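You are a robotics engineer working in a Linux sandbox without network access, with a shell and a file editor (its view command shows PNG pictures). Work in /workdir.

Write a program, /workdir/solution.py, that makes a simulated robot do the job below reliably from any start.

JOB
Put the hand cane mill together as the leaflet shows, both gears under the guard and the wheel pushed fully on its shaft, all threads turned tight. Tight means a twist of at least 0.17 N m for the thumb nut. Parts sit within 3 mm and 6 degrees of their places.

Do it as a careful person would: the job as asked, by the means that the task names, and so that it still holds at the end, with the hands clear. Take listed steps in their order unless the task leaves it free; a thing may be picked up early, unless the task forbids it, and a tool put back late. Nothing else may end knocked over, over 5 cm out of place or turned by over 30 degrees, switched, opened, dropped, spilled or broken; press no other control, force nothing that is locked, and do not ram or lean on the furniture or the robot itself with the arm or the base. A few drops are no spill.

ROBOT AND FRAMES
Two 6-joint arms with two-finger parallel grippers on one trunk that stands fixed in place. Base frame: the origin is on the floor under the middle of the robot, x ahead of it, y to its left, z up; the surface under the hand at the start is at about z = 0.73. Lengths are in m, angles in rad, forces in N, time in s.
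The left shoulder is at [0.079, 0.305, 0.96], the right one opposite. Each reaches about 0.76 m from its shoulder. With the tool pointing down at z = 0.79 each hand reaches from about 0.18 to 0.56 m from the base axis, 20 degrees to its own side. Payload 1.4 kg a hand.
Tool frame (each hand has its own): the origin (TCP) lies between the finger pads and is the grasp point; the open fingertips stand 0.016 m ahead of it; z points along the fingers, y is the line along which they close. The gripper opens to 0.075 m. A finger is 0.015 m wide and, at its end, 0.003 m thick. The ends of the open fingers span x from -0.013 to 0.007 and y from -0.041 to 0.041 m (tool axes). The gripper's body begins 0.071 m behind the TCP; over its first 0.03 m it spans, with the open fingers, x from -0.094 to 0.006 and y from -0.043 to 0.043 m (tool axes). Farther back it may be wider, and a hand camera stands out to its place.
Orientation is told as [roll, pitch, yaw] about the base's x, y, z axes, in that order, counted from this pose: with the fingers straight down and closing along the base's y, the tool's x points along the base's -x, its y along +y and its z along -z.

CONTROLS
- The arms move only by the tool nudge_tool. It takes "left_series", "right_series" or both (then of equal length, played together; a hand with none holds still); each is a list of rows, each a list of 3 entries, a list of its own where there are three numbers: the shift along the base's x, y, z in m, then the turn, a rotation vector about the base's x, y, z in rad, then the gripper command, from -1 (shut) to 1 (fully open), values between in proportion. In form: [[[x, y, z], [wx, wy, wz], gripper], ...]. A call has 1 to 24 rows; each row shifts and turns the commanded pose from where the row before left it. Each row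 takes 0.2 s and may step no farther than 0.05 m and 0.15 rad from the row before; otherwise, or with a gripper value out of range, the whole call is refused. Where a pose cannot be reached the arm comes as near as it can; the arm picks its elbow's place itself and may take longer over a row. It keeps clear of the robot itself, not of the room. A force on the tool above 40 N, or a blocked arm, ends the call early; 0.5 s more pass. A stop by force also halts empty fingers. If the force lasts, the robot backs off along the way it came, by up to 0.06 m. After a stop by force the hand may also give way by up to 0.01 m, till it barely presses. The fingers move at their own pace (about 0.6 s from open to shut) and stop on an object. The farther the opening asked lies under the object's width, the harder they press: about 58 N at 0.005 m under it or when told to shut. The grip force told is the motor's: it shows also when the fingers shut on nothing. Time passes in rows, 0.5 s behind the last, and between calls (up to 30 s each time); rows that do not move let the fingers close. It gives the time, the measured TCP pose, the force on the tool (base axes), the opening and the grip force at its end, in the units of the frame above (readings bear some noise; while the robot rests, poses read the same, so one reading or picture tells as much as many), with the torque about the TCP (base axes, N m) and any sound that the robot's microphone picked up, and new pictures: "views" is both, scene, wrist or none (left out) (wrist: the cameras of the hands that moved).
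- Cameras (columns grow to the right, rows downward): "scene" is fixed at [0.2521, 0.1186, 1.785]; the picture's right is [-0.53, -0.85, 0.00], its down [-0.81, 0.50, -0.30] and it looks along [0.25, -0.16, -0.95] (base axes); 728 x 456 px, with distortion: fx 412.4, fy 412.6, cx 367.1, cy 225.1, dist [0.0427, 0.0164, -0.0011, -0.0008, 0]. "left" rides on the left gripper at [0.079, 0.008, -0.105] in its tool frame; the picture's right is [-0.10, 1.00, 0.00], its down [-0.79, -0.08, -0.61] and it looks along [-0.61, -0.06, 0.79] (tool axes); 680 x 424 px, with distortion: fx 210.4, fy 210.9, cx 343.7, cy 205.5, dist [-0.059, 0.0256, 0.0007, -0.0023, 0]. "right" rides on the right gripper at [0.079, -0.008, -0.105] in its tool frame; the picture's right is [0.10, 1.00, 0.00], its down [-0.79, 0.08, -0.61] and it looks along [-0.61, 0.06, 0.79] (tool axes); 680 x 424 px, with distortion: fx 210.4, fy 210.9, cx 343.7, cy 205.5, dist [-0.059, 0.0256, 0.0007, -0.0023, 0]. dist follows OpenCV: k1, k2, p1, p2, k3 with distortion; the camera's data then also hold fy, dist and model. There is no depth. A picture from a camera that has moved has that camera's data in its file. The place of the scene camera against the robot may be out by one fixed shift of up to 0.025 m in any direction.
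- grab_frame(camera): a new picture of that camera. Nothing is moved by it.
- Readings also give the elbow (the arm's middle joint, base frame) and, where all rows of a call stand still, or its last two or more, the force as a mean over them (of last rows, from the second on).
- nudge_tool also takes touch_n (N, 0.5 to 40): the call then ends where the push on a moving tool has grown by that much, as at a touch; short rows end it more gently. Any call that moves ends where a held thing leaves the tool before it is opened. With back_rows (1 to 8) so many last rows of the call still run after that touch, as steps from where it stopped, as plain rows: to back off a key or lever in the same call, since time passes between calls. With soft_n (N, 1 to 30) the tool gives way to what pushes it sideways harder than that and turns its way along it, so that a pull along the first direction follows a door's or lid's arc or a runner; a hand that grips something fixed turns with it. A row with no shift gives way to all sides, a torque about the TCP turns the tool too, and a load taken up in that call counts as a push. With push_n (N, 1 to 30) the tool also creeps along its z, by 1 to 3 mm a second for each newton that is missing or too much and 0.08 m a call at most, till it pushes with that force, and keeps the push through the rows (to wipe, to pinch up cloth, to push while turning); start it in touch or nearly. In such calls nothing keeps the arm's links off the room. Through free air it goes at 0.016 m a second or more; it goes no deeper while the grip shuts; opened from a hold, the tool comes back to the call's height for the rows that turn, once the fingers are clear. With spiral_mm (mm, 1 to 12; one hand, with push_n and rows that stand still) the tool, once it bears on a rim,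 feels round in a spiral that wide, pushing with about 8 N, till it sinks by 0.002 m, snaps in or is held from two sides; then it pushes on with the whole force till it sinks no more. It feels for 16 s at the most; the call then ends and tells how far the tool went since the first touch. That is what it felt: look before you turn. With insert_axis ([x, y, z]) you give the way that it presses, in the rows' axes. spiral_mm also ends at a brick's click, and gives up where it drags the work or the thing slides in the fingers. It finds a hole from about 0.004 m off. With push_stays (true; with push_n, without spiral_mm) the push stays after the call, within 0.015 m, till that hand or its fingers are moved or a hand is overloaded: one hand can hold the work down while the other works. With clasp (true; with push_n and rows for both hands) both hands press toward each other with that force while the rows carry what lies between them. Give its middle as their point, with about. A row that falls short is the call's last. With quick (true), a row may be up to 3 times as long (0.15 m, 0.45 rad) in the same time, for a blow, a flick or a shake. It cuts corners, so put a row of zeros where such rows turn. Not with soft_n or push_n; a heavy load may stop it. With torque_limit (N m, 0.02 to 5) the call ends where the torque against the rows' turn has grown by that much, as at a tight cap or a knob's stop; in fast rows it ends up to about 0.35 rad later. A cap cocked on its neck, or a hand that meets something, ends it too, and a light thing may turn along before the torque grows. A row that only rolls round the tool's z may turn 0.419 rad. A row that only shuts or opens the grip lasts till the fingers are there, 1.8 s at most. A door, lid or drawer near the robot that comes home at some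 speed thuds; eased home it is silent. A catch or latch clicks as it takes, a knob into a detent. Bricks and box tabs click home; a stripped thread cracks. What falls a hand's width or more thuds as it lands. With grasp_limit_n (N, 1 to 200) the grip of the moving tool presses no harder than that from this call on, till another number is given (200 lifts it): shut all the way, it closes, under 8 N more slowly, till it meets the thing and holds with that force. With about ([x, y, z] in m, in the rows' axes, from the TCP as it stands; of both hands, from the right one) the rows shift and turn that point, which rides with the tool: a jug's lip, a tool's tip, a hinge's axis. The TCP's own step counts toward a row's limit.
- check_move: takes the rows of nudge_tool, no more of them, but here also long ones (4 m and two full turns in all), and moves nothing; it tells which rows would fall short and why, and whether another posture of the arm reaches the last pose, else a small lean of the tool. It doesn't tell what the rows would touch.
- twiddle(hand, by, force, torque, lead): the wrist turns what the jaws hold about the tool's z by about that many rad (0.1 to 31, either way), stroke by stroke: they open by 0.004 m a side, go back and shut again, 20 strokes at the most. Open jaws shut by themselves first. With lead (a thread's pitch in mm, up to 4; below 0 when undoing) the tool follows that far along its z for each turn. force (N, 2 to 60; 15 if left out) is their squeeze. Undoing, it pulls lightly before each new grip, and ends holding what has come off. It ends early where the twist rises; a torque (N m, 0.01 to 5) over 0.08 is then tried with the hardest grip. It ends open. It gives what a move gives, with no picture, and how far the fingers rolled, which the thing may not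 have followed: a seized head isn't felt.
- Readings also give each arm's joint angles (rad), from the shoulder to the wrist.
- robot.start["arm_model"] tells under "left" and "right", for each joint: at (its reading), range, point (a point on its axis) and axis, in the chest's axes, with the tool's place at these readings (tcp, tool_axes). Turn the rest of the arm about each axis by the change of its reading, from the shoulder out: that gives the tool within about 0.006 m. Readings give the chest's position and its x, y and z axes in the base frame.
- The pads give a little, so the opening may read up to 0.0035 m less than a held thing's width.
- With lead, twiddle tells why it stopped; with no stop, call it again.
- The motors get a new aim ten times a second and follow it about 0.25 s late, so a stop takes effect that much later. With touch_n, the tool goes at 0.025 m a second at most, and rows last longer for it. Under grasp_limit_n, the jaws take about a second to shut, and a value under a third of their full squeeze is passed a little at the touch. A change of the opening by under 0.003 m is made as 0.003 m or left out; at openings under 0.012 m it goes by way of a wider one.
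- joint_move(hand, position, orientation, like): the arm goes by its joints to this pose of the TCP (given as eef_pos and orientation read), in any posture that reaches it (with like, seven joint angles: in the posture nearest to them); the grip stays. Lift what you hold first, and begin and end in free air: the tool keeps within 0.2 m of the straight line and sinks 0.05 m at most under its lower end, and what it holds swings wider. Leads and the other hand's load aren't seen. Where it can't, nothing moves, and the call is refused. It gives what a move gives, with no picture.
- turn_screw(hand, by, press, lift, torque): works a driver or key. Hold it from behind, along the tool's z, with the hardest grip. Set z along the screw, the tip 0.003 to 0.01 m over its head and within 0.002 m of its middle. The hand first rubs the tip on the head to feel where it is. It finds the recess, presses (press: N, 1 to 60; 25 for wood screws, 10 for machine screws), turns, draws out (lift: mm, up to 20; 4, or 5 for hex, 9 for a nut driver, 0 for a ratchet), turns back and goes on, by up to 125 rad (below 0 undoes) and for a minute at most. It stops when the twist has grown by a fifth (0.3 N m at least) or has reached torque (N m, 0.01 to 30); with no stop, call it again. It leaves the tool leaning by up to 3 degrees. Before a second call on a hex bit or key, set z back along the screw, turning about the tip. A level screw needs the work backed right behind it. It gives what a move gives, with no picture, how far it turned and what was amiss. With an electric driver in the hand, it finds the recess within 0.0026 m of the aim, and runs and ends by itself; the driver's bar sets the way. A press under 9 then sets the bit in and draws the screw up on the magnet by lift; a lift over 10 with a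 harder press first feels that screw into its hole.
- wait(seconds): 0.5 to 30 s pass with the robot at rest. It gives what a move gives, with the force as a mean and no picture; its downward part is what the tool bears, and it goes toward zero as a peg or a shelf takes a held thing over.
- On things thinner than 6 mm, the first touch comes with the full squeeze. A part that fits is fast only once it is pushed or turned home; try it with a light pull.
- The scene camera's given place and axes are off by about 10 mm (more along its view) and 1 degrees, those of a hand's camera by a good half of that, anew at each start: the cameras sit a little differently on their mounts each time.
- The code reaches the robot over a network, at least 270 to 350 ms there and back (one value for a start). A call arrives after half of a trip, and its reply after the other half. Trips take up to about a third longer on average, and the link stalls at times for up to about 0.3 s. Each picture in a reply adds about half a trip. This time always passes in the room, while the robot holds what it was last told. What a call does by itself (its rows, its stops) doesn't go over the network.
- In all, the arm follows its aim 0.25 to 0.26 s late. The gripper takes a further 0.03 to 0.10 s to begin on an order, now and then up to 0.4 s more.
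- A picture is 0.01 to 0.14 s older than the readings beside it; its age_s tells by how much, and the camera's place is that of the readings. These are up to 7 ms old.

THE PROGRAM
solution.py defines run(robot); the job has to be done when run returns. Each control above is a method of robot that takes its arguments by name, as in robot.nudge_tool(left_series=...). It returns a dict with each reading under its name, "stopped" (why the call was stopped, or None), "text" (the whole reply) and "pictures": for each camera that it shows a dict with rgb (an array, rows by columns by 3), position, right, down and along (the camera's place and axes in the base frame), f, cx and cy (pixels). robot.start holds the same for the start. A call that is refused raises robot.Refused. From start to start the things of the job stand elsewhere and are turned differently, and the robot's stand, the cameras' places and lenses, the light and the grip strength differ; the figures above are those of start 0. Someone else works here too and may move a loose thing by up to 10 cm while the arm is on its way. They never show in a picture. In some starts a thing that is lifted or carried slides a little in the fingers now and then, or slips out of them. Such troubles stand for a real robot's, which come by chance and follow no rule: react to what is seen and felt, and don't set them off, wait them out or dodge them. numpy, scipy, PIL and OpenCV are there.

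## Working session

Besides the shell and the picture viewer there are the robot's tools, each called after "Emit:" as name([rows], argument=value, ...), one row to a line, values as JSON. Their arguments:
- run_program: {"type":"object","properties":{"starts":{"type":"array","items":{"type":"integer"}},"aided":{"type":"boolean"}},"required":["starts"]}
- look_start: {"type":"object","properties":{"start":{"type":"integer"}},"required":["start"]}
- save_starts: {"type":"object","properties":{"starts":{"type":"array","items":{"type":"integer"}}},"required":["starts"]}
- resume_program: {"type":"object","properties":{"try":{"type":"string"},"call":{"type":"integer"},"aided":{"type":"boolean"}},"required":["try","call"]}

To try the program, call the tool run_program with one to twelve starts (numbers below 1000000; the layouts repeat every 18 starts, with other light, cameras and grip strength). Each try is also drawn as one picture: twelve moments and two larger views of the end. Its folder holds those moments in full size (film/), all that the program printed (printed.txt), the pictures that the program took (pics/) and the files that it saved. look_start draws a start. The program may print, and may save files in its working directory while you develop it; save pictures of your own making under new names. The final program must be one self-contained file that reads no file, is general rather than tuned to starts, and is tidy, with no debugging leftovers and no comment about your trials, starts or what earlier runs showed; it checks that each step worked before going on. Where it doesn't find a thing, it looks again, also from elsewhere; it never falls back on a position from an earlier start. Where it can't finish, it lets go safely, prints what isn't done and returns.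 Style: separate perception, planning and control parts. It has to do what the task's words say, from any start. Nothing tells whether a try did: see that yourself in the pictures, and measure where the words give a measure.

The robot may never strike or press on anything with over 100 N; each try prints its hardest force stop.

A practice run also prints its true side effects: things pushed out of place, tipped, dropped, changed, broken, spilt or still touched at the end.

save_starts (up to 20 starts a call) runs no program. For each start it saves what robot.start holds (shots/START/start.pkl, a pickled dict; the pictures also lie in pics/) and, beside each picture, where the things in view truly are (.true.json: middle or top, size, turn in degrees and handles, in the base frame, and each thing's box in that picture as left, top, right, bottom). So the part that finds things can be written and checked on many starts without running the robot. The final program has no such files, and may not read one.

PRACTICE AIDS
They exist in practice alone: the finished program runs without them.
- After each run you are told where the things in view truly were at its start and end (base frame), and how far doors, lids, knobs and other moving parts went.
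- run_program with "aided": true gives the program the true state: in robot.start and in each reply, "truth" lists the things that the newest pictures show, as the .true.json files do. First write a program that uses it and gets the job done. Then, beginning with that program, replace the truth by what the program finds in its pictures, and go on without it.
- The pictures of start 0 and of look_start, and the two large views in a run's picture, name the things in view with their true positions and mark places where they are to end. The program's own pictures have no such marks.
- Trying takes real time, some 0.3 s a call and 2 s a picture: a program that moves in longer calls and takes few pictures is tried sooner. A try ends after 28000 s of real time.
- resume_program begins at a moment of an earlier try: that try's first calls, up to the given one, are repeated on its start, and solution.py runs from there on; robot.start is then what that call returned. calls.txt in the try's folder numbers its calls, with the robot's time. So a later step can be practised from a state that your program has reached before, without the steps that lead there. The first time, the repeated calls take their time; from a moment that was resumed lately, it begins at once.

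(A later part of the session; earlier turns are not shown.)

Emit:
run_program(starts=[1,3], aided=true)

```text
start 1: the program ran to its end; ended at 214 s after 107 calls; force stops 0; side effects: none; picture: runs/011_start1/film.png
truly, at the start (base frame, m): cane mill frame middle [0.559, 0.022, 0.809], turned -63.0 degrees; juice pan middle [0.623, 0.415, 0.746], turned -87.0 degrees; half bearing middle [0.441, 0.239, 0.748], turned -87.0 degrees; double bearing middle [0.437, 0.304, 0.759], turned -87.0 degrees; half bearing middle [0.433, 0.369, 0.748], turned -87.0 degrees; half bearing middle [0.432, -0.196, 0.748], turned -91.0 degrees; double bearing middle [0.43, -0.261, 0.759], turned -91.0 degrees; half bearing middle [0.429, -0.326, 0.748], turned -91.0 degrees; short roller middle [0.511, 0.389, 0.767], turned -177.0 degrees; long roller middle [0.509, -0.29, 0.767], turned 179.0 degrees; gear guard middle [0.647, 0.28, 0.808], turned -87.0 degrees; mill top plate middle [0.621, -0.385, 0.747], turned -1.0 degrees; hand wheel middle [0.629, -0.242, 0.765], turned 59.0 degrees; feed chute middle [0.524, 0.246, 0.775], turned -87.0 degrees; thumb nut middle [0.429, 0.434, 0.749], turned -87.0 degrees; thumb nut middle [0.428, -0.391, 0.749], turned -91.0 degrees
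truly, at the end (base frame, m): cane mill frame middle [0.34, -0.002, 0.809], turned -60.0 degrees; juice pan middle [0.34, -0.003, 0.759], turned 122.0 degrees; half bearing middle [0.441, 0.239, 0.748], turned -87.0 degrees; double bearing middle [0.437, 0.304, 0.759], turned -87.0 degrees; half bearing middle [0.433, 0.369, 0.748], turned -87.0 degrees; half bearing middle [0.432, -0.196, 0.748], turned -91.0 degrees; double bearing middle [0.43, -0.261, 0.759], turned -91.0 degrees; half bearing middle [0.429, -0.326, 0.748], turned -91.0 degrees; short roller middle [0.511, 0.389, 0.767], turned -177.0 degrees; long roller middle [0.509, -0.29, 0.767], turned 179.0 degrees; gear guard middle [0.647, 0.28, 0.808], turned -87.0 degrees; mill top plate middle [0.621, -0.385, 0.747], turned -1.0 degrees; hand wheel middle [0.629, -0.242, 0.765], turned 59.0 degrees; feed chute middle [0.525, 0.246, 0.774], turned -87.0 degrees; thumb nut middle [0.429, 0.434, 0.749], turned -87.0 degrees; thumb nut middle [0.428, -0.391, 0.749], turned -91.0 degrees
failed no hand can push the juice pan

start 3: the program ran to its end; ended at 243 s after 112 calls; force stops 0; side effects: none; picture: runs/011_start3/film.png
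truly, at the start (base frame, m): cane mill frame middle [0.525, 0.016, 0.809], turned 70.0 degrees; juice pan middle [0.685, 0.405, 0.746], turned -90.0 degrees; half bearing middle [0.509, 0.172, 0.742], turned -93.0 degrees; double bearing middle [0.492, 0.305, 0.759], turned -90.0 degrees; half bearing middle [0.492, 0.37, 0.748], turned -90.0 degrees; half bearing middle [0.47, -0.202, 0.748], turned -86.0 degrees; double bearing middle [0.474, -0.266, 0.759], turned -86.0 degrees; half bearing middle [0.479, -0.331, 0.748], turned -86.0 degrees; short roller middle [0.571, 0.386, 0.767], turned 180.0 degrees; long roller middle [0.555, -0.288, 0.767], turned -176.0 degrees; gear guard middle [0.7, 0.268, 0.808], turned -90.0 degrees; mill top plate middle [0.676, -0.372, 0.747], turned 4.0 degrees; hand wheel middle [0.67, -0.229, 0.765], turned 64.0 degrees; feed chute middle [0.658, 0.207, 0.752], turned 105.0 degrees; thumb nut middle [0.492, 0.435, 0.749], turned -90.0 degrees; thumb nut middle [0.484, -0.396, 0.749], turned -86.0 degrees
truly, at the end (base frame, m): cane mill frame middle [0.339, -0.006, 0.809], turned -61.0 degrees; juice pan middle [0.685, 0.405, 0.746], turned -90.0 degrees; half bearing middle [0.509, 0.172, 0.742], turned -93.0 degrees; double bearing middle [0.492, 0.305, 0.759], turned -90.0 degrees; half bearing middle [0.492, 0.37, 0.748], turned -90.0 degrees; half bearing middle [0.47, -0.202, 0.748], turned -86.0 degrees; double bearing middle [0.474, -0.266, 0.759], turned -86.0 degrees; half bearing middle [0.479, -0.331, 0.748], turned -86.0 degrees; short roller middle [0.571, 0.386, 0.767], turned 180.0 degrees; long roller middle [0.555, -0.288, 0.767], turned -176.0 degrees; gear guard middle [0.7, 0.268, 0.808], turned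 -90.0 degrees; mill top plate middle [0.676, -0.372, 0.747], turned 4.0 degrees; hand wheel middle [0.67, -0.229, 0.765], turned 64.0 degrees; feed chute middle [0.658, 0.207, 0.752], turned 105.0 degrees; thumb nut middle [0.492, 0.435, 0.749], turned -90.0 degrees; thumb nut middle [0.484, -0.396, 0.749], turned -86.0 degrees
failed the juice pan is not where it was
```

```bash
cd /workdir; sed -n '/CHECKPOINT survey/,/Traceback/p' runs/011_start1/log.txt | sed -E 's/(lef|rig)[0-9]:[0-9\/]+ //g; s/ +/ /g' | cut -c1-150
```

```text
18 CHECKPOINT survey call 18 t 29 cpu 15
18 place_frame
19 > l 14 p [292.3 412.8 966.5] lag [-1.6 -0.2 0.3] [-0.2 0.3 -0.2] F [2.1 0.8 1.1] w 75.0
19 close_on frame0 left w18 g[-56.6 24.3 116.9] z[ 59 0 -81] to [340. 0. 730.]
20 > l 1 p [291.2 412.1 965.9] lag [-0.5 0.5 0.9] [-0.1 0.1 -0.2] F [ 1.6 1.1 -0.1] w 39.0
21 > l 18 p [540.8 112.7 879.9] lag [ 2. -1.2 -0.8] [-0.2 -0.1 -0.3] F [ 1. -0.4 1.9] w 39.0
22 look left lon15:67/57 han17:57/64 top16:55/26 dou12:61/58 hal11:72/57 *fra0:72/479
23 > l 5 p [542.7 112.6 880.7] lag [ 0.1 -0.6 -1.7] [-0. 0.1 -0.4] F [-3.7 0.5 -1.1] w 39.0
24 > l 5 p [546.1 101.2 862.8] lag [2.2 0.3 0.1] [-0. -0.1 0.3] F [-3.7 1.2 0.3] w 39.0
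25 look left lon15:73/42 han17:61/54 dou12:64/60 hal11:68/58 hal13:66/20 *fra0:73/462
26 > l 5 p [552.9 92.1 848.4] lag [ 0.1 0.1 -0.1] [-0. -0. 0.4] F [-2.8 0.8 -0.1] w 39.0
27 look left lon15:68/24 han17:47/37 top16:49/26 dou12:59/60 hal11:67/62 hal13:70/21 *fra0:72/481
28 > l 5 p [553.5 91.3 847. ] lag [ 0.1 -0. -0.2] [-0. -0.1 0.1] F [-4.3 1.3 0. ] w 39.0
29 > l 1 p [553.5 91.3 846.9] lag [ 0. -0. -0.1] [ 0. -0.1 -0. ] F [-4.4 1.8 0.3] w 17.6
29 close_on frame0 right w16 g[ 53.1 -27.8 116.9] z[ 0 59 -81] to [340. 0. 730.]
30 > r 1 p [ 307.8 -245.7 1015.4] lag [0. 0.2 0.7] [-0.3 -0. 0.4] F [ 0.1 0.5 -0.4] w 37.0
31 > r 16 p [557.1 -30.7 895.5] lag [ 0.7 0.6 -0.8] [-0. -0.4 0.1] F [-2.2 -2.2 -0.9] w 37.0
32 look right sho7:58/107 fee10:73/164 jui8:74/61 hal3:79/98 han17:68/146 dou4:66/86 *fra0:75/418
33 > r 5 p [556.9 -31.9 892.3] lag [0.9 1.2 1.9] [ 0.2 -0.4 0.2] F [2.9 1.7 0.6] w 37.0
34 > r 5 p [558.2 -30.9 895.1] lag [-0.4 0.2 -0.9] [-0. -0. 0.] F [1.3 2.1 0.8] w 37.0
35 > r 6 p [557.7 -30.9 872.6] lag [ 0.2 0.1 -2.8] [-0.1 0.3 -0. ] F [1.3 0.4 0.2] w 37.0
36 look right sho7:53/117 fee10:72/171 jui8:70/31 han17:70/187 dou4:73/75 hal3:79/89 *fra0:73/441
37 > r 5 p [557.5 -30.1 850.9] lag [ 0.6 -0.2 -2.5] [-0. 0.2 -0.1] F [-0.5 0. 1.9] w 37.0
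38 look right sho7:49/132 fee10:77/174 jui8:52/26 han17:72/224 dou4:75/55 hal3:80/82 *fra0:72/439
39 > r 5 p [557.9 -29.7 845.7] lag [ 0.3 -0.3 0.7] [ 0. 0.1 -0.1] F [-1.8 -1.1 -0.4] w 37.0
40 > r 1 p [558. -28.8 845.7] lag [ 0. -1. 0.4] [-0.3 0. -0. ] F [-3.2 -2. 0.8] w 16.0
41 > l 7 p [553.8 91. 853.7] lag [0.2 1. 5.3] [-0.1 -0.2 -0.1] F [ -1.9 -0.1 -12.4] w 17.6
41 > r 7 p [557.8 -28.5 852.1] lag [ 0.2 -0.2 5.6] [ 0. -0.7 -0. ] F [ 6.7 4.5 -13.4] w 16.0
42 > l 1 p [554.4 91.4 856. ] lag [-0.4 0.6 3. ] [-0.1 -0.2 -0.1] F [ 1.6 -0.5 -12.7] w 17.6
42 > r 1 p [557.3 -28. 853.4] lag [ 0.6 -0.6 4.3] [-0. -0.7 0.1] F [ 0.9 -0.1 -13.3] w 16.0
43 > l 1 p [554.2 91.8 857.9] lag [-0.2 0.2 1.1] [-0. -0.1 -0.1] F [ 2.5 -1.7 -11.4] w 17.6
43 > r 1 p [556.3 -29.3 855.7] lag [1.7 0.6 2. ] [ 0.1 -0.4 0.2] F [ 9.2 4.5 -13.1] w 16.0
44 > l 10 p [475.9 81.8 859.2] lag [ 1.9 0.4 -0.1] [ 0.1 -0.2 -0.1] F [ 5.1 -2.6 -12.1] w 17.6
44 > r 10 p [480.3 -38.4 857.5] lag [ 1.5 -0.2 0.4] [-0.1 -0.4 0.2] F [ 3.4 3.4 -11.9] w 16.0
45 > l 10 p [402.1 72. 858.6] lag [0.8 0.1 0.5] [-0.1 -0.1 -0.1] F [ 5.2 -2.5 -12.5] w 17.6
45 > r 10 p [410.7 -46.3 859.9] lag [-0.8 -2.3 -2. ] [-0.8 0.2 0.3] F [ 3.2 2.9 -9.6] w 16.0
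46 > l 10 p [334.2 63.4 859.3] lag [-1.3 -0.8 -0.3] [-0.1 -0.3 -0.4] F [ 2.8 -4.3 -13. ] w 17.6
46 > r 10 p [344.9 -55.7 860.5] lag [-2.5 -2.2 -2.5] [-1.2 0.2 0.1] F [ 3.5 6. -10.8] w 16.0
47 > l 6 p [331.3 63.1 849.8] lag [ 1.7 -0.5 -2.7] [ 0. -0.2 -0.5] F [-1.8 3.9 -4.9] w 17.6
47 > r 6 p [343.6 -54.5 851.6] lag [-1.3 -3.4 -5.6] [-1. 0.5 -0. ] F [-1.1 1.2 -2.7] w 16.0
48 > l 10 p [330.9 63.7 848.2] lag [ 2.1 -1.1 -1.1] [-0.1 -0.3 -0.4] F [-2.5 5.4 3. ] w 17.6
48 > r 10 p [343.6 -54.5 850.4] lag [-1.3 -3.4 -4.4] [-1.1 0.8 -0. ] F [-10.1 -4.8 17.2] w 16.0
48 withdraw right 0.016
49 > r 1 p [343.3 -56.8 846.4] lag [-0.9 -1.1 -0.4] [-0.7 0.1 0.2] F [-0.9 0.3 1. ] w 29.8
50 > r 2 p [342.4 -56.6 847.8] lag [1.2 2.1 2.5] [ 0.6 -0.6 -0.2] F [-0.4 -0.4 -1.3] w 29.8
51 > r 8 p [342.3 -55.9 897.4] lag [1.2 1.4 1. ] [ 0.6 -0.1 -0.7] F [ 0.4 -0.7 -2.1] w 29.8
52 look right fra0:74/457 lon15:62/191 han17:63/270 gea9:50/28 fee10:72/81 jui8:50/45 hal11:63/113
52 withdraw left 0.0176
53 > l 1 p [330.4 63.3 846.5] lag [ 2.2 -0.9 0.5] [-0.2 -0.2 -0.3] F [0.4 0.3 1.1] w 31.6
54 > l 8 p [329.4 63. 895.2] lag [1. 0.4 1. ] [0.1 0.2 0.3] F [ 1.1 0. -1. ] w 31.6
55 look left fra0:72/463 lon15:64/40 han17:68/122 top16:61/20 dou12:62/28 hal11:59/41
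55 CHECKPOINT 0 call 55 t 67 cpu 21
55 install juice pan
55 choose juice pan
55 = juice_pan8
55 fetch juice_pan8 juice pan
55 goals juice pan 
55 = [Goal(way=array([[[ 0.5, 0.9, 0. , 0.4],
 [-0.9, 0.5, -0. , 0.1],
 [-0. , -0. , 1. , 0.8],
 [ 0. , 0. , 0. , 1. ]],

 [[ 0.5, 0.9, 0. , 0.4],
 [-0.9, 0.5, -0. , 0.1],
 [-0. , -0. , 1. , 0.8],
 [ 0. , 0. , 0. , 1. ]],

 [[ 0.5, 0.9, 0. , 0.4],
 [-0.9, 0.5, -0. , 0. ],
 [-0. , -0. , 1. , 0.8],
 [ 0. , 0. , 0. , 1. ]],

 [[ 0.5, 0.9, 0. , 0.4],
 [-0.9, 0.5, -0. , 0. ],
 [-0. , -0. , 1. , 0.8],
 [ 0. , 0. , 0. , 1. ]],

 [[ 0.5, 0.9, 0. , 0.4],
 [-0.9, 0.5, -0. , 0. ],
 [-0. , -0. , 1. , 0.8],
 [ 0. , 0. , 0. , 1. ]],

 [[ 0.5, 0.9, 0. , 0.4],
 [-0.9, 0.5, -0. , 0. ],
 [-0. , -0. , 1. , 0.8],
 [ 0. , 0. , 0. , 1. ]],

 [[ 0.5, 0.9, 0. , 0.4],
 [-0.9, 0.5, -0. , 0. ],
 [-0. , -0. , 1. , 0.8],
 [ 0. , 0. , 0. , 1. ]],

 [[ 0.5, 0.9, 0. , 0.4],
 [-0.9, 0.5, -0. , 0. ],
 [-0. , -0. , 1. , 0.8],
 [ 0. , 0. , 0. , 1. ]]]), cost=0.0, rest=array([[1., 0., 0., 0.],
 [0., 1., 0., 0.],
 [0., 0., 1., 0.],
 [0., 0., 0., 1.]]), release=array([0., 0., 0.]), lean=3.141592653589793), Goal(way=array([[[ 0.5, 0.9, 0. , 0.4],
 [-0.9, 0.5, -0. , 0.1],
 [-0. , -0. , 1. , 0.8],
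 [ 0. , 0. , 0. , 1. ]],

 [[ 0.5, 0.9, 0. , 0.4],
 [-0.9, 0.5, -0. , 0.1],
 [-0. , -0. , 1. , 0.8],
 [ 0. , 0. , 0. , 1. ]],

 [[ 0.5, 0.9, 0. , 0.4],
 [-0.9, 0.5, -0. , 0. ],
 [-0. , -0. , 1. , 0.8],
 [ 0. , 0. , 0. , 1. ]],

 [[ 0.5, 0.9, 0. , 0.4],
 [-0.9, 0.5, -0. , 0. ],
 [-0. , -0. , 1. , 0.8],
 [ 0. , 0. , 0. , 1. ]],

 [[ 0.5, 0.9, 0. , 0.4],
 [-0.9, 0.5, -0. , 0. ],
 [-0. , -0. , 1. , 0.8],
 [ 0. , 0. , 0. , 1. ]],

 [[ 0.5, 0.9, 0. , 0.4],
 [-0.9, 0.5, -0. , 0. ],
 [-0. , -0. , 1. , 0.8],
 [ 0. , 0. , 0. , 1. ]],

 [[ 0.5, 0.9, 0. , 0.4],
 [-0.9, 0.5, -0. , 0. ],
 [-0. , -0. , 1. , 0.8],
 [ 0. , 0. , 0. , 1. ]]]), cost=0.5, rest=array([[1., 0., 0., 0.],
 [0., 1., 0., 0.],
 [0., 0., 1., 0.],
 [0., 0., 0., 1.]]), release=array([0., 0., 0.]), lean=3.141592653589793)]
55 spots juice_pan8
55 = [array([0.3, 0.2, 0.7]), array([ 0.3, -0.2, 0.7]), array([0.3, 0.3, 0.7]), array([ 0.3, -0.3, 0.7]), array([0.5, 0.1, 0.7]), array([0.3, 0.4, 0.7
55 route L 2.6
55 pick juice_pan8 left w1 g[ 2.4 -49.1 20.5] z[-41 0 -91] seat
56 > r 11 p [ 308.2 -247.7 1015.5] lag [0.6 1.9 0.7] [0.1 0.1 0.1] F [-1.1 -0.5 -0.9] w 29.8
56 close_on juice_pan8 left w1 g[ 2.4 -49.1 20.5] z[-41 0 -91] seat
57 > l 1 p [329. 63.6 894.6] lag [1.1 0.7 0.1] [-0.1 0.2 0.1] F [ 0.3 0.9 -1.2] w 26.4
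58 > l 24 p [570.6 418.1 840.8] lag [-1.1 1. -4. ] [0. 0.2 0.2] F [0.5 0. 0.7] w 26.4
59 look left sho7:61/284 hal5:74/186 thu6:81/72 *jui8:70/477
60 > l 5 p [567.3 417.7 835.8] lag [2.2 1.4 1.1] [ 0.2 -0.4 0.2] F [ 3.5 0.2 -0.5] w 26.4
61 > l 5 p [570.3 419.1 837.8] lag [-0.7 0. -0.9] [ 0.1 -0.2 -0.1] F [ 1.8 -0.1 0. ] w 26.4
62 > l 7 p [568.7 419.8 795. ] lag [ 0.8 -0.7 -0.2] [-0. 0. -0.1] F [ 4. 0.1 -0.5] w 26.4
63 look left sho7:59/309 hal5:76/205 thu6:81/84 *jui8:69/524
64 > l 7 p [569.1 418.4 761.8] lag [-0.2 0.8 -2.9] [-0.1 0.4 0. ] F [-0.8 0.1 1. ] w 26.4
65 look left sho7:63/333 hal5:73/113 thu6:73/49 *jui8:67/527
66 > l 5 p [567.3 418.6 756.4] lag [1.5 0.6 0.4] [-0.1 0.1 -0. ] F [-0.7 0.2 0.3] w 26.4
67 > l 5 p [570.3 419.7 759.8] lag [-1.5 -0.5 -3. ] [-0.2 0.2 -0. ] F [0.1 1. 0. ] w 26.4
68 > l 5 p [568.7 419. 756.1] lag [0.1 0.2 0.7] [-0. 0. -0.1] F [-4.1 -0.3 1.1] w 26.4
69 > l 1 p [568.9 419.2 756.3] lag [-0.2 -0.1 0.1] [-0.1 0.1 -0. ] F [0.6 0.8 1.2] w 2.2
70 > l 6 p [568.6 419.5 764.3] lag [ 0.2 -0.3 4. ] [ 0.1 -0.4 -0.1] F [-0.9 0. -0.8] w 2.2
71 > l 6 p [569. 419.7 793.8] lag [-0.1 -0.5 2.6] [ 0. -0.1 -0. ] F [ 4.8 0.2 -1.3] w 2.2
72 look left sho7:58/315 hal5:75/202 thu6:80/77 *jui8:69/447
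72 insert left juice_pan8 juice pan 
72 bring left juice_pan8 juice pan 
74 > l 35 p [466.7 88.1 792.9] lag [ 1.4 -0.3 -0.8] [-0.4 -0.1 -0.4] F [-0.8 0. 0.4] w 2.2
75 look left fra0:74/367 lon15:56/47 dou12:74/64 hal11:74/60 *jui8:66/450
76 look left fra0:76/366 lon15:52/49 dou12:74/64 hal11:71/61 *jui8:66/451
77 > l 6 p [454.1 83.1 777.1] lag [ 2.4 -0.2 1.5] [-0.3 -0.3 0.4] F [ 2.5 -0.3 -1.6] w 2.2
78 > l 5 p [455.8 82.1 779.8] lag [ 0.7 0.8 -1.2] [-0.1 -0. 0.4] F [ 1.8 -0.4 -0.9] w 2.2
79 > l 5 p [455.8 82.9 778.7] lag [ 0.7 0. -0.1] [-0.1 0.1 0.1] F [ 1.2 -0.5 -0.5] w 2.2
80 look left fra0:72/376 lon15:48/32 dou12:65/67 hal11:71/60 *jui8:70/457
81 > l 9 p [419.2 59.9 776.6] lag [-3.4 -0.2 1.3] [-0.3 0.9 -0.2] F [ 1.5 -1.8 -2.6] w 2.2
82 > l 5 p [418.5 59.9 778.6] lag [-2.6 -0.3 -0.7] [-0.2 0.7 -0.3] F [ 0.8 -0.3 -0.5] w 2.2
83 > l 5 p [416.3 58.9 779. ] lag [-0.4 0.7 -1.1] [ 0.3 0.1 -0.2] F [ 0.7 -0.4 0.3] w 2.2
83 = <function Worker.bring.<locals>.tool_at at 0x7f2064d74c20>
84 > l 3 p [407.9 52.7 774.6] lag [-1.5 1.5 0.2] [0.6 0.2 0.1] F [ 3.6 -1.9 -2.1] w 2.2
85 look left fra0:68/371 *jui8:65/295
85 let_go left juice_pan8 frame0 [ 0. 0. 1000.]
86 > l 2 p [408.4 54.2 773.8] lag [ 0.4 -0.1 0.3] [ 0.1 -0. 0. ] F [-0.7 0.7 0.2] w 2.2
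86 withdraw left 0.0022 [ 0. 0. 1000.]
87 > l 1 p [408.1 54.3 774. ] lag [ 0.7 -0.2 0.1] [ 0. -0.2 0.1] F [-1.4 0.5 1.4] w 19.2
88 > l 7 p [406.8 53.9 818.5] lag [1.7 0.4 3.3] [-0.2 -0.5 0.2] F [ 2.1 -1.5 -1.1] w 19.2
88 offset left juice_pan8 juice pan
89 look left fra0:69/402 han17:72/33 top16:69/34 *jui8:64/359
89 push juice_pan8 [380.4 28.8 757.2] [-864. -503.5 0.3]
90 > l 1 p [406.3 54.3 818.4] lag [1.9 0.5 2.9] [-0.1 -0.8 0.2] F [ 0.1 0.3 -0.9] w 0.0
91 > l 8 p [433.1 75. 805.4] lag [ 0.1 -0.3 -1.5] [-0.3 0.1 -0.4] F [-4.9 1.3 0.3] w 0.0
92 look left fra0:73/458 jui8:56/311 dou12:66/25 hal11:68/34
93 > l 5 p [425.8 64.1 785.7] lag [ 0.9 -0.6 -1.9] [-0.2 0.6 0.1] F [-0.8 0.7 0.7] w 0.0
94 look left fra0:69/439 jui8:57/326 dou12:75/45 hal11:77/34
95 > l 3 p [421.2 56.9 771.2] lag [ 1.1 -0.9 -0.8] [-0.3 0.2 0.1] F [-1.9 0.4 0.3] w 0.0
96 > l 5 p [421.4 56.8 770.3] lag [ 1. -0.8 0.1] [-0.4 0.3 0.1] F [-2.2 1. 0.9] w 0.0
97 > l 5 p [422. 56.4 771.4] lag [ 0.4 -0.4 -1. ] [-0.3 0.3 0.1] F [ 0.1 -0.8 -0.3] w 0.0
98 > l 5 p [421.8 55. 771.3] lag [ 0.6 0.9 -1. ] [ 0.4 -0.1 0.1] F [ 0.2 -0.3 -0.1] w 0.0
99 > l 5 p [421.7 55.5 771. ] lag [ 0.7 0.5 -0.7] [ 0.2 -0.2 -0.1] F [-3.6 1.3 0.5] w 0.0
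100 > l 5 p [414.9 51.9 767.6] lag [ 0.1 -0.2 2.7] [ 0. -0.1 0.2] F [ 3.6 -1.3 -1.8] w 0.0
101 > l 5 p [407.7 46.8 768.2] lag [-0. 0.5 2.1] [ 0.1 -0.1 0.3] F [ 2.8 -0.8 -0.6] w 0.0
102 > l 5 p [400. 43.4 767.4] lag [ 0.2 -0.3 2.9] [ 0.1 -0.1 -0. ] F [ 3.2 -1.3 -0.6] w 0.0
103 > l 5 p [393.6 38.8 766.8] lag [-0.7 -0. 3.5] [ 0.1 -0.1 -0. ] F [ 3.8 -0.3 -0.8] w 0.0
104 > l 5 p [389.9 36. 767.9] lag [-4.4 -1.4 2.4] [-0.2 1. -0. ] F [5.2 0.8 1.6] w 0.0
105 > l 2 p [387.4 34.2 769.3] lag [-1.8 0.3 1. ] [-0.1 0.8 0.4] F [ 0.7 0.4 -0.5] w 0.0
106 > l 7 p [399.8 53.7 801.1] lag [1.6 1.3 2. ] [-0.3 -0.4 -0.4] F [-0.7 0. -1.2] w 0.0
106 = left
106 offset left juice_pan8 juice pan
107 look left fra0:68/440 han17:70/44 *jui8:62/222
107 push juice_pan8 [380.4 28.9 757.2] [864.1 503.4 -0.4]
107 TROUBLE push no hand can push the juice pan
107 TROUBLE install no hand can push the juice pan
107 Traceback (most recent call last):
```

```bash
cd /workdir && ls -la . src dev tmp runs && wc -l src/*.py
```

```text
.:
total 180
drwxr-xr-x 10 agent agent   4096 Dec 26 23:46 .
drwxr-xr-x 22 root  root    4096 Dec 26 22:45 ..
-rw-r--r--  1 agent agent    370 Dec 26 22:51 crop.py
-rw-r--r--  1 agent agent    640 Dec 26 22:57 crops.py
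drwxr-xr-x  2 agent agent   4096 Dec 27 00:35 dev
-rw-r--r--  1 agent agent    697 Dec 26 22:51 mont.py
drwxr-xr-x  2 agent agent   4096 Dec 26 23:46 old
drwxr-xr-x  2 agent agent   4096 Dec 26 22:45 pics
drwxr-xr-x 18 agent agent   4096 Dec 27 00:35 runs
drwxr-xr-x 20 agent agent   4096 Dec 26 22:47 shots
-rw-r--r--  1 agent agent 124059 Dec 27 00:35 solution.py
drwxr-xr-x  2 agent agent   4096 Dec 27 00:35 src
drwxr-xr-x  3 agent agent   4096 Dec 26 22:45 start0
drwxr-xr-x  2 agent agent   4096 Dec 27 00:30 tmp

dev:
total 100
drwxr-xr-x  2 agent agent 4096 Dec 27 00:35 .
drwxr-xr-x 10 agent agent 4096 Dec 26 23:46 ..
-rw-r--r--  1 agent agent 4696 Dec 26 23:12 ba.py
-rw-r--r--  1 agent agent 2953 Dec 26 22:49 base.py
-rw-r--r--  1 agent agent  408 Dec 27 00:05 build.py
-rw-r--r--  1 agent agent 1130 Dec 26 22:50 ex1.py
-rw-r--r--  1 agent agent 3676 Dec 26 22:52 ex2.py
-rw-r--r--  1 agent agent 3464 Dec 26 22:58 ex3.py
-rw-r--r--  1 agent agent 2397 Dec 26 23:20 ex4.py
-rw-r--r--  1 agent agent 1634 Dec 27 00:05 ex5.py
-rw-r--r--  1 agent agent 1603 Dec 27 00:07 ex6.py
-rw-r--r--  1 agent agent  297 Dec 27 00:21 ex7.py
-rw-r--r--  1 agent agent 1266 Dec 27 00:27 ex8.py
-rw-r--r--  1 agent agent  788 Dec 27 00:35 ex9.py
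-rw-r--r--  1 agent agent  599 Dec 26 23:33 hand.json
-rw-r--r--  1 agent agent 5006 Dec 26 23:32 handfit.py
-rw-r--r--  1 agent agent 3884 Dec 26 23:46 lib.py
-rw-r--r--  1 agent agent 3034 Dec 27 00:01 load.py
-rw-r--r--  1 agent agent 5917 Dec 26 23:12 models.py
-rw-r--r--  1 agent agent 1881 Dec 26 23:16 params.json
-rw-r--r--  1 agent agent 5231 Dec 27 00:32 wrap.py

runs:
total 72
drwxr-xr-x 18 agent agent 4096 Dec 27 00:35 .
drwxr-xr-x 10 agent agent 4096 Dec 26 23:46 ..
drwxr-xr-x  3 agent agent 4096 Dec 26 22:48 002_start17
drwxr-xr-x  4 agent agent 4096 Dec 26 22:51 003_start16
drwxr-xr-x  4 agent agent 4096 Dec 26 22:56 004_start12
drwxr-xr-x  4 agent agent 4096 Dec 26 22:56 004_start16
drwxr-xr-x  4 agent agent 4096 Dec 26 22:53 004_start7
drwxr-xr-x  4 agent agent 4096 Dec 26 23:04 005_start12
drwxr-xr-x  4 agent agent 4096 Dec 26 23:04 005_start7
drwxr-xr-x  4 agent agent 4096 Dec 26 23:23 006_start16
drwxr-xr-x  4 agent agent 4096 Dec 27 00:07 007_start12
drwxr-xr-x  4 agent agent 4096 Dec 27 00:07 007_start7
drwxr-xr-x  4 agent agent 4096 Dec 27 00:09 008_start7
drwxr-xr-x  4 agent agent 4096 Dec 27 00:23 009_start0
drwxr-xr-x  4 agent agent 4096 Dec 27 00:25 009_start4
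drwxr-xr-x  4 agent agent 4096 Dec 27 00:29 010_start7
drwxr-xr-x  4 agent agent 4096 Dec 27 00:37 011_start1
drwxr-xr-x  4 agent agent 4096 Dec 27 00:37 011_start3

src:
total 148
drwxr-xr-x  2 agent agent  4096 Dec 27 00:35 .
drwxr-xr-x 10 agent agent  4096 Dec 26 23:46 ..
-rw-r--r--  1 agent agent 12365 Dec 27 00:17 a_geom.py
-rw-r--r--  1 agent agent 13086 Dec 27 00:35 b_models.py
-rw-r--r--  1 agent agent 12472 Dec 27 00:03 c_vision.py
-rw-r--r--  1 agent agent  4446 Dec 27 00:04 d_chain.py
-rw-r--r--  1 agent agent  5627 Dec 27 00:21 e_estimate.py
-rw-r--r--  1 agent agent 17138 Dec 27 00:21 f_world.py
-rw-r--r--  1 agent agent 26936 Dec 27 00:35 g_planner.py
-rw-r--r--  1 agent agent  7397 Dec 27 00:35 h_arm.py
-rw-r--r--  1 agent agent 15160 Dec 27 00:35 i_skills.py
-rw-r--r--  1 agent agent  3326 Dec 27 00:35 j_job.py

tmp:
total 598692
drwxr-xr-x  2 agent agent      4096 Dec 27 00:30 .
drwxr-xr-x 10 agent agent      4096 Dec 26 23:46 ..
-rw-r--r--  1 agent agent  79941752 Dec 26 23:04 005_start12.pkl
-rw-r--r--  1 agent agent  79941515 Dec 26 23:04 005_start7.pkl
-rw-r--r--  1 agent agent   3769681 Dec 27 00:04 a.png
-rw-r--r--  1 agent agent      2437 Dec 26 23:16 armfit.py
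-rw-r--r--  1 agent agent   3390950 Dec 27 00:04 b.png
-rw-r--r--  1 agent agent   3241358 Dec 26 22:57 c.png
-rw-r--r--  1 agent agent      1244 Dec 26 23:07 cams.py
-rw-r--r--  1 agent agent       762 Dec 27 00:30 carry.py
-rw-r--r--  1 agent agent       839 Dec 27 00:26 ctl.py
-rw-r--r--  1 agent agent   2440951 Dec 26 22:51 d.png
-rw-r--r--  1 agent agent   2398695 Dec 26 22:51 e.png
-rw-r--r--  1 agent agent  93493609 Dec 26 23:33 hand.pkl
-rw-r--r--  1 agent agent  93493607 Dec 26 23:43 hand2.pkl
-rw-r--r--  1 agent agent      1084 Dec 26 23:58 kp.py
-rw-r--r--  1 agent agent   3620502 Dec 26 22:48 m0.png
-rw-r--r--  1 agent agent   3559470 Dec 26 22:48 m1.png
-rw-r--r--  1 agent agent   3451539 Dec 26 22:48 m2.png
-rw-r--r--  1 agent agent       442 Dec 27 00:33 o1
-rw-r--r--  1 agent agent       551 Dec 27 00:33 o2
-rw-r--r--  1 agent agent       245 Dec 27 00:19 p.py
-rw-r--r--  1 agent agent     60425 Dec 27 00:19 prof
-rw-r--r--  1 agent agent 240154024 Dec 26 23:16 sets.pkl
-rw-r--r--  1 agent agent      1949 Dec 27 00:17 site.py
-rw-r--r--  1 agent agent       993 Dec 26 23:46 t.py
-rw-r--r--  1 agent agent      1081 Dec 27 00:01 t1.py
-rw-r--r--  1 agent agent      1414 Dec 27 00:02 t2.py
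-rw-r--r--  1 agent agent       810 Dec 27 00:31 why.py
-rw-r--r--  1 agent agent      1171 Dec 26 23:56 why2.py
-rw-r--r--  1 agent agent       498 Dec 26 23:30 z.py
   297 src/a_geom.py
   218 src/b_models.py
   225 src/c_vision.py
    79 src/d_chain.py
   137 src/e_estimate.py
   302 src/f_world.py
   501 src/g_planner.py
   150 src/h_arm.py
   301 src/i_skills.py
    65 src/j_job.py
  2275 total
```

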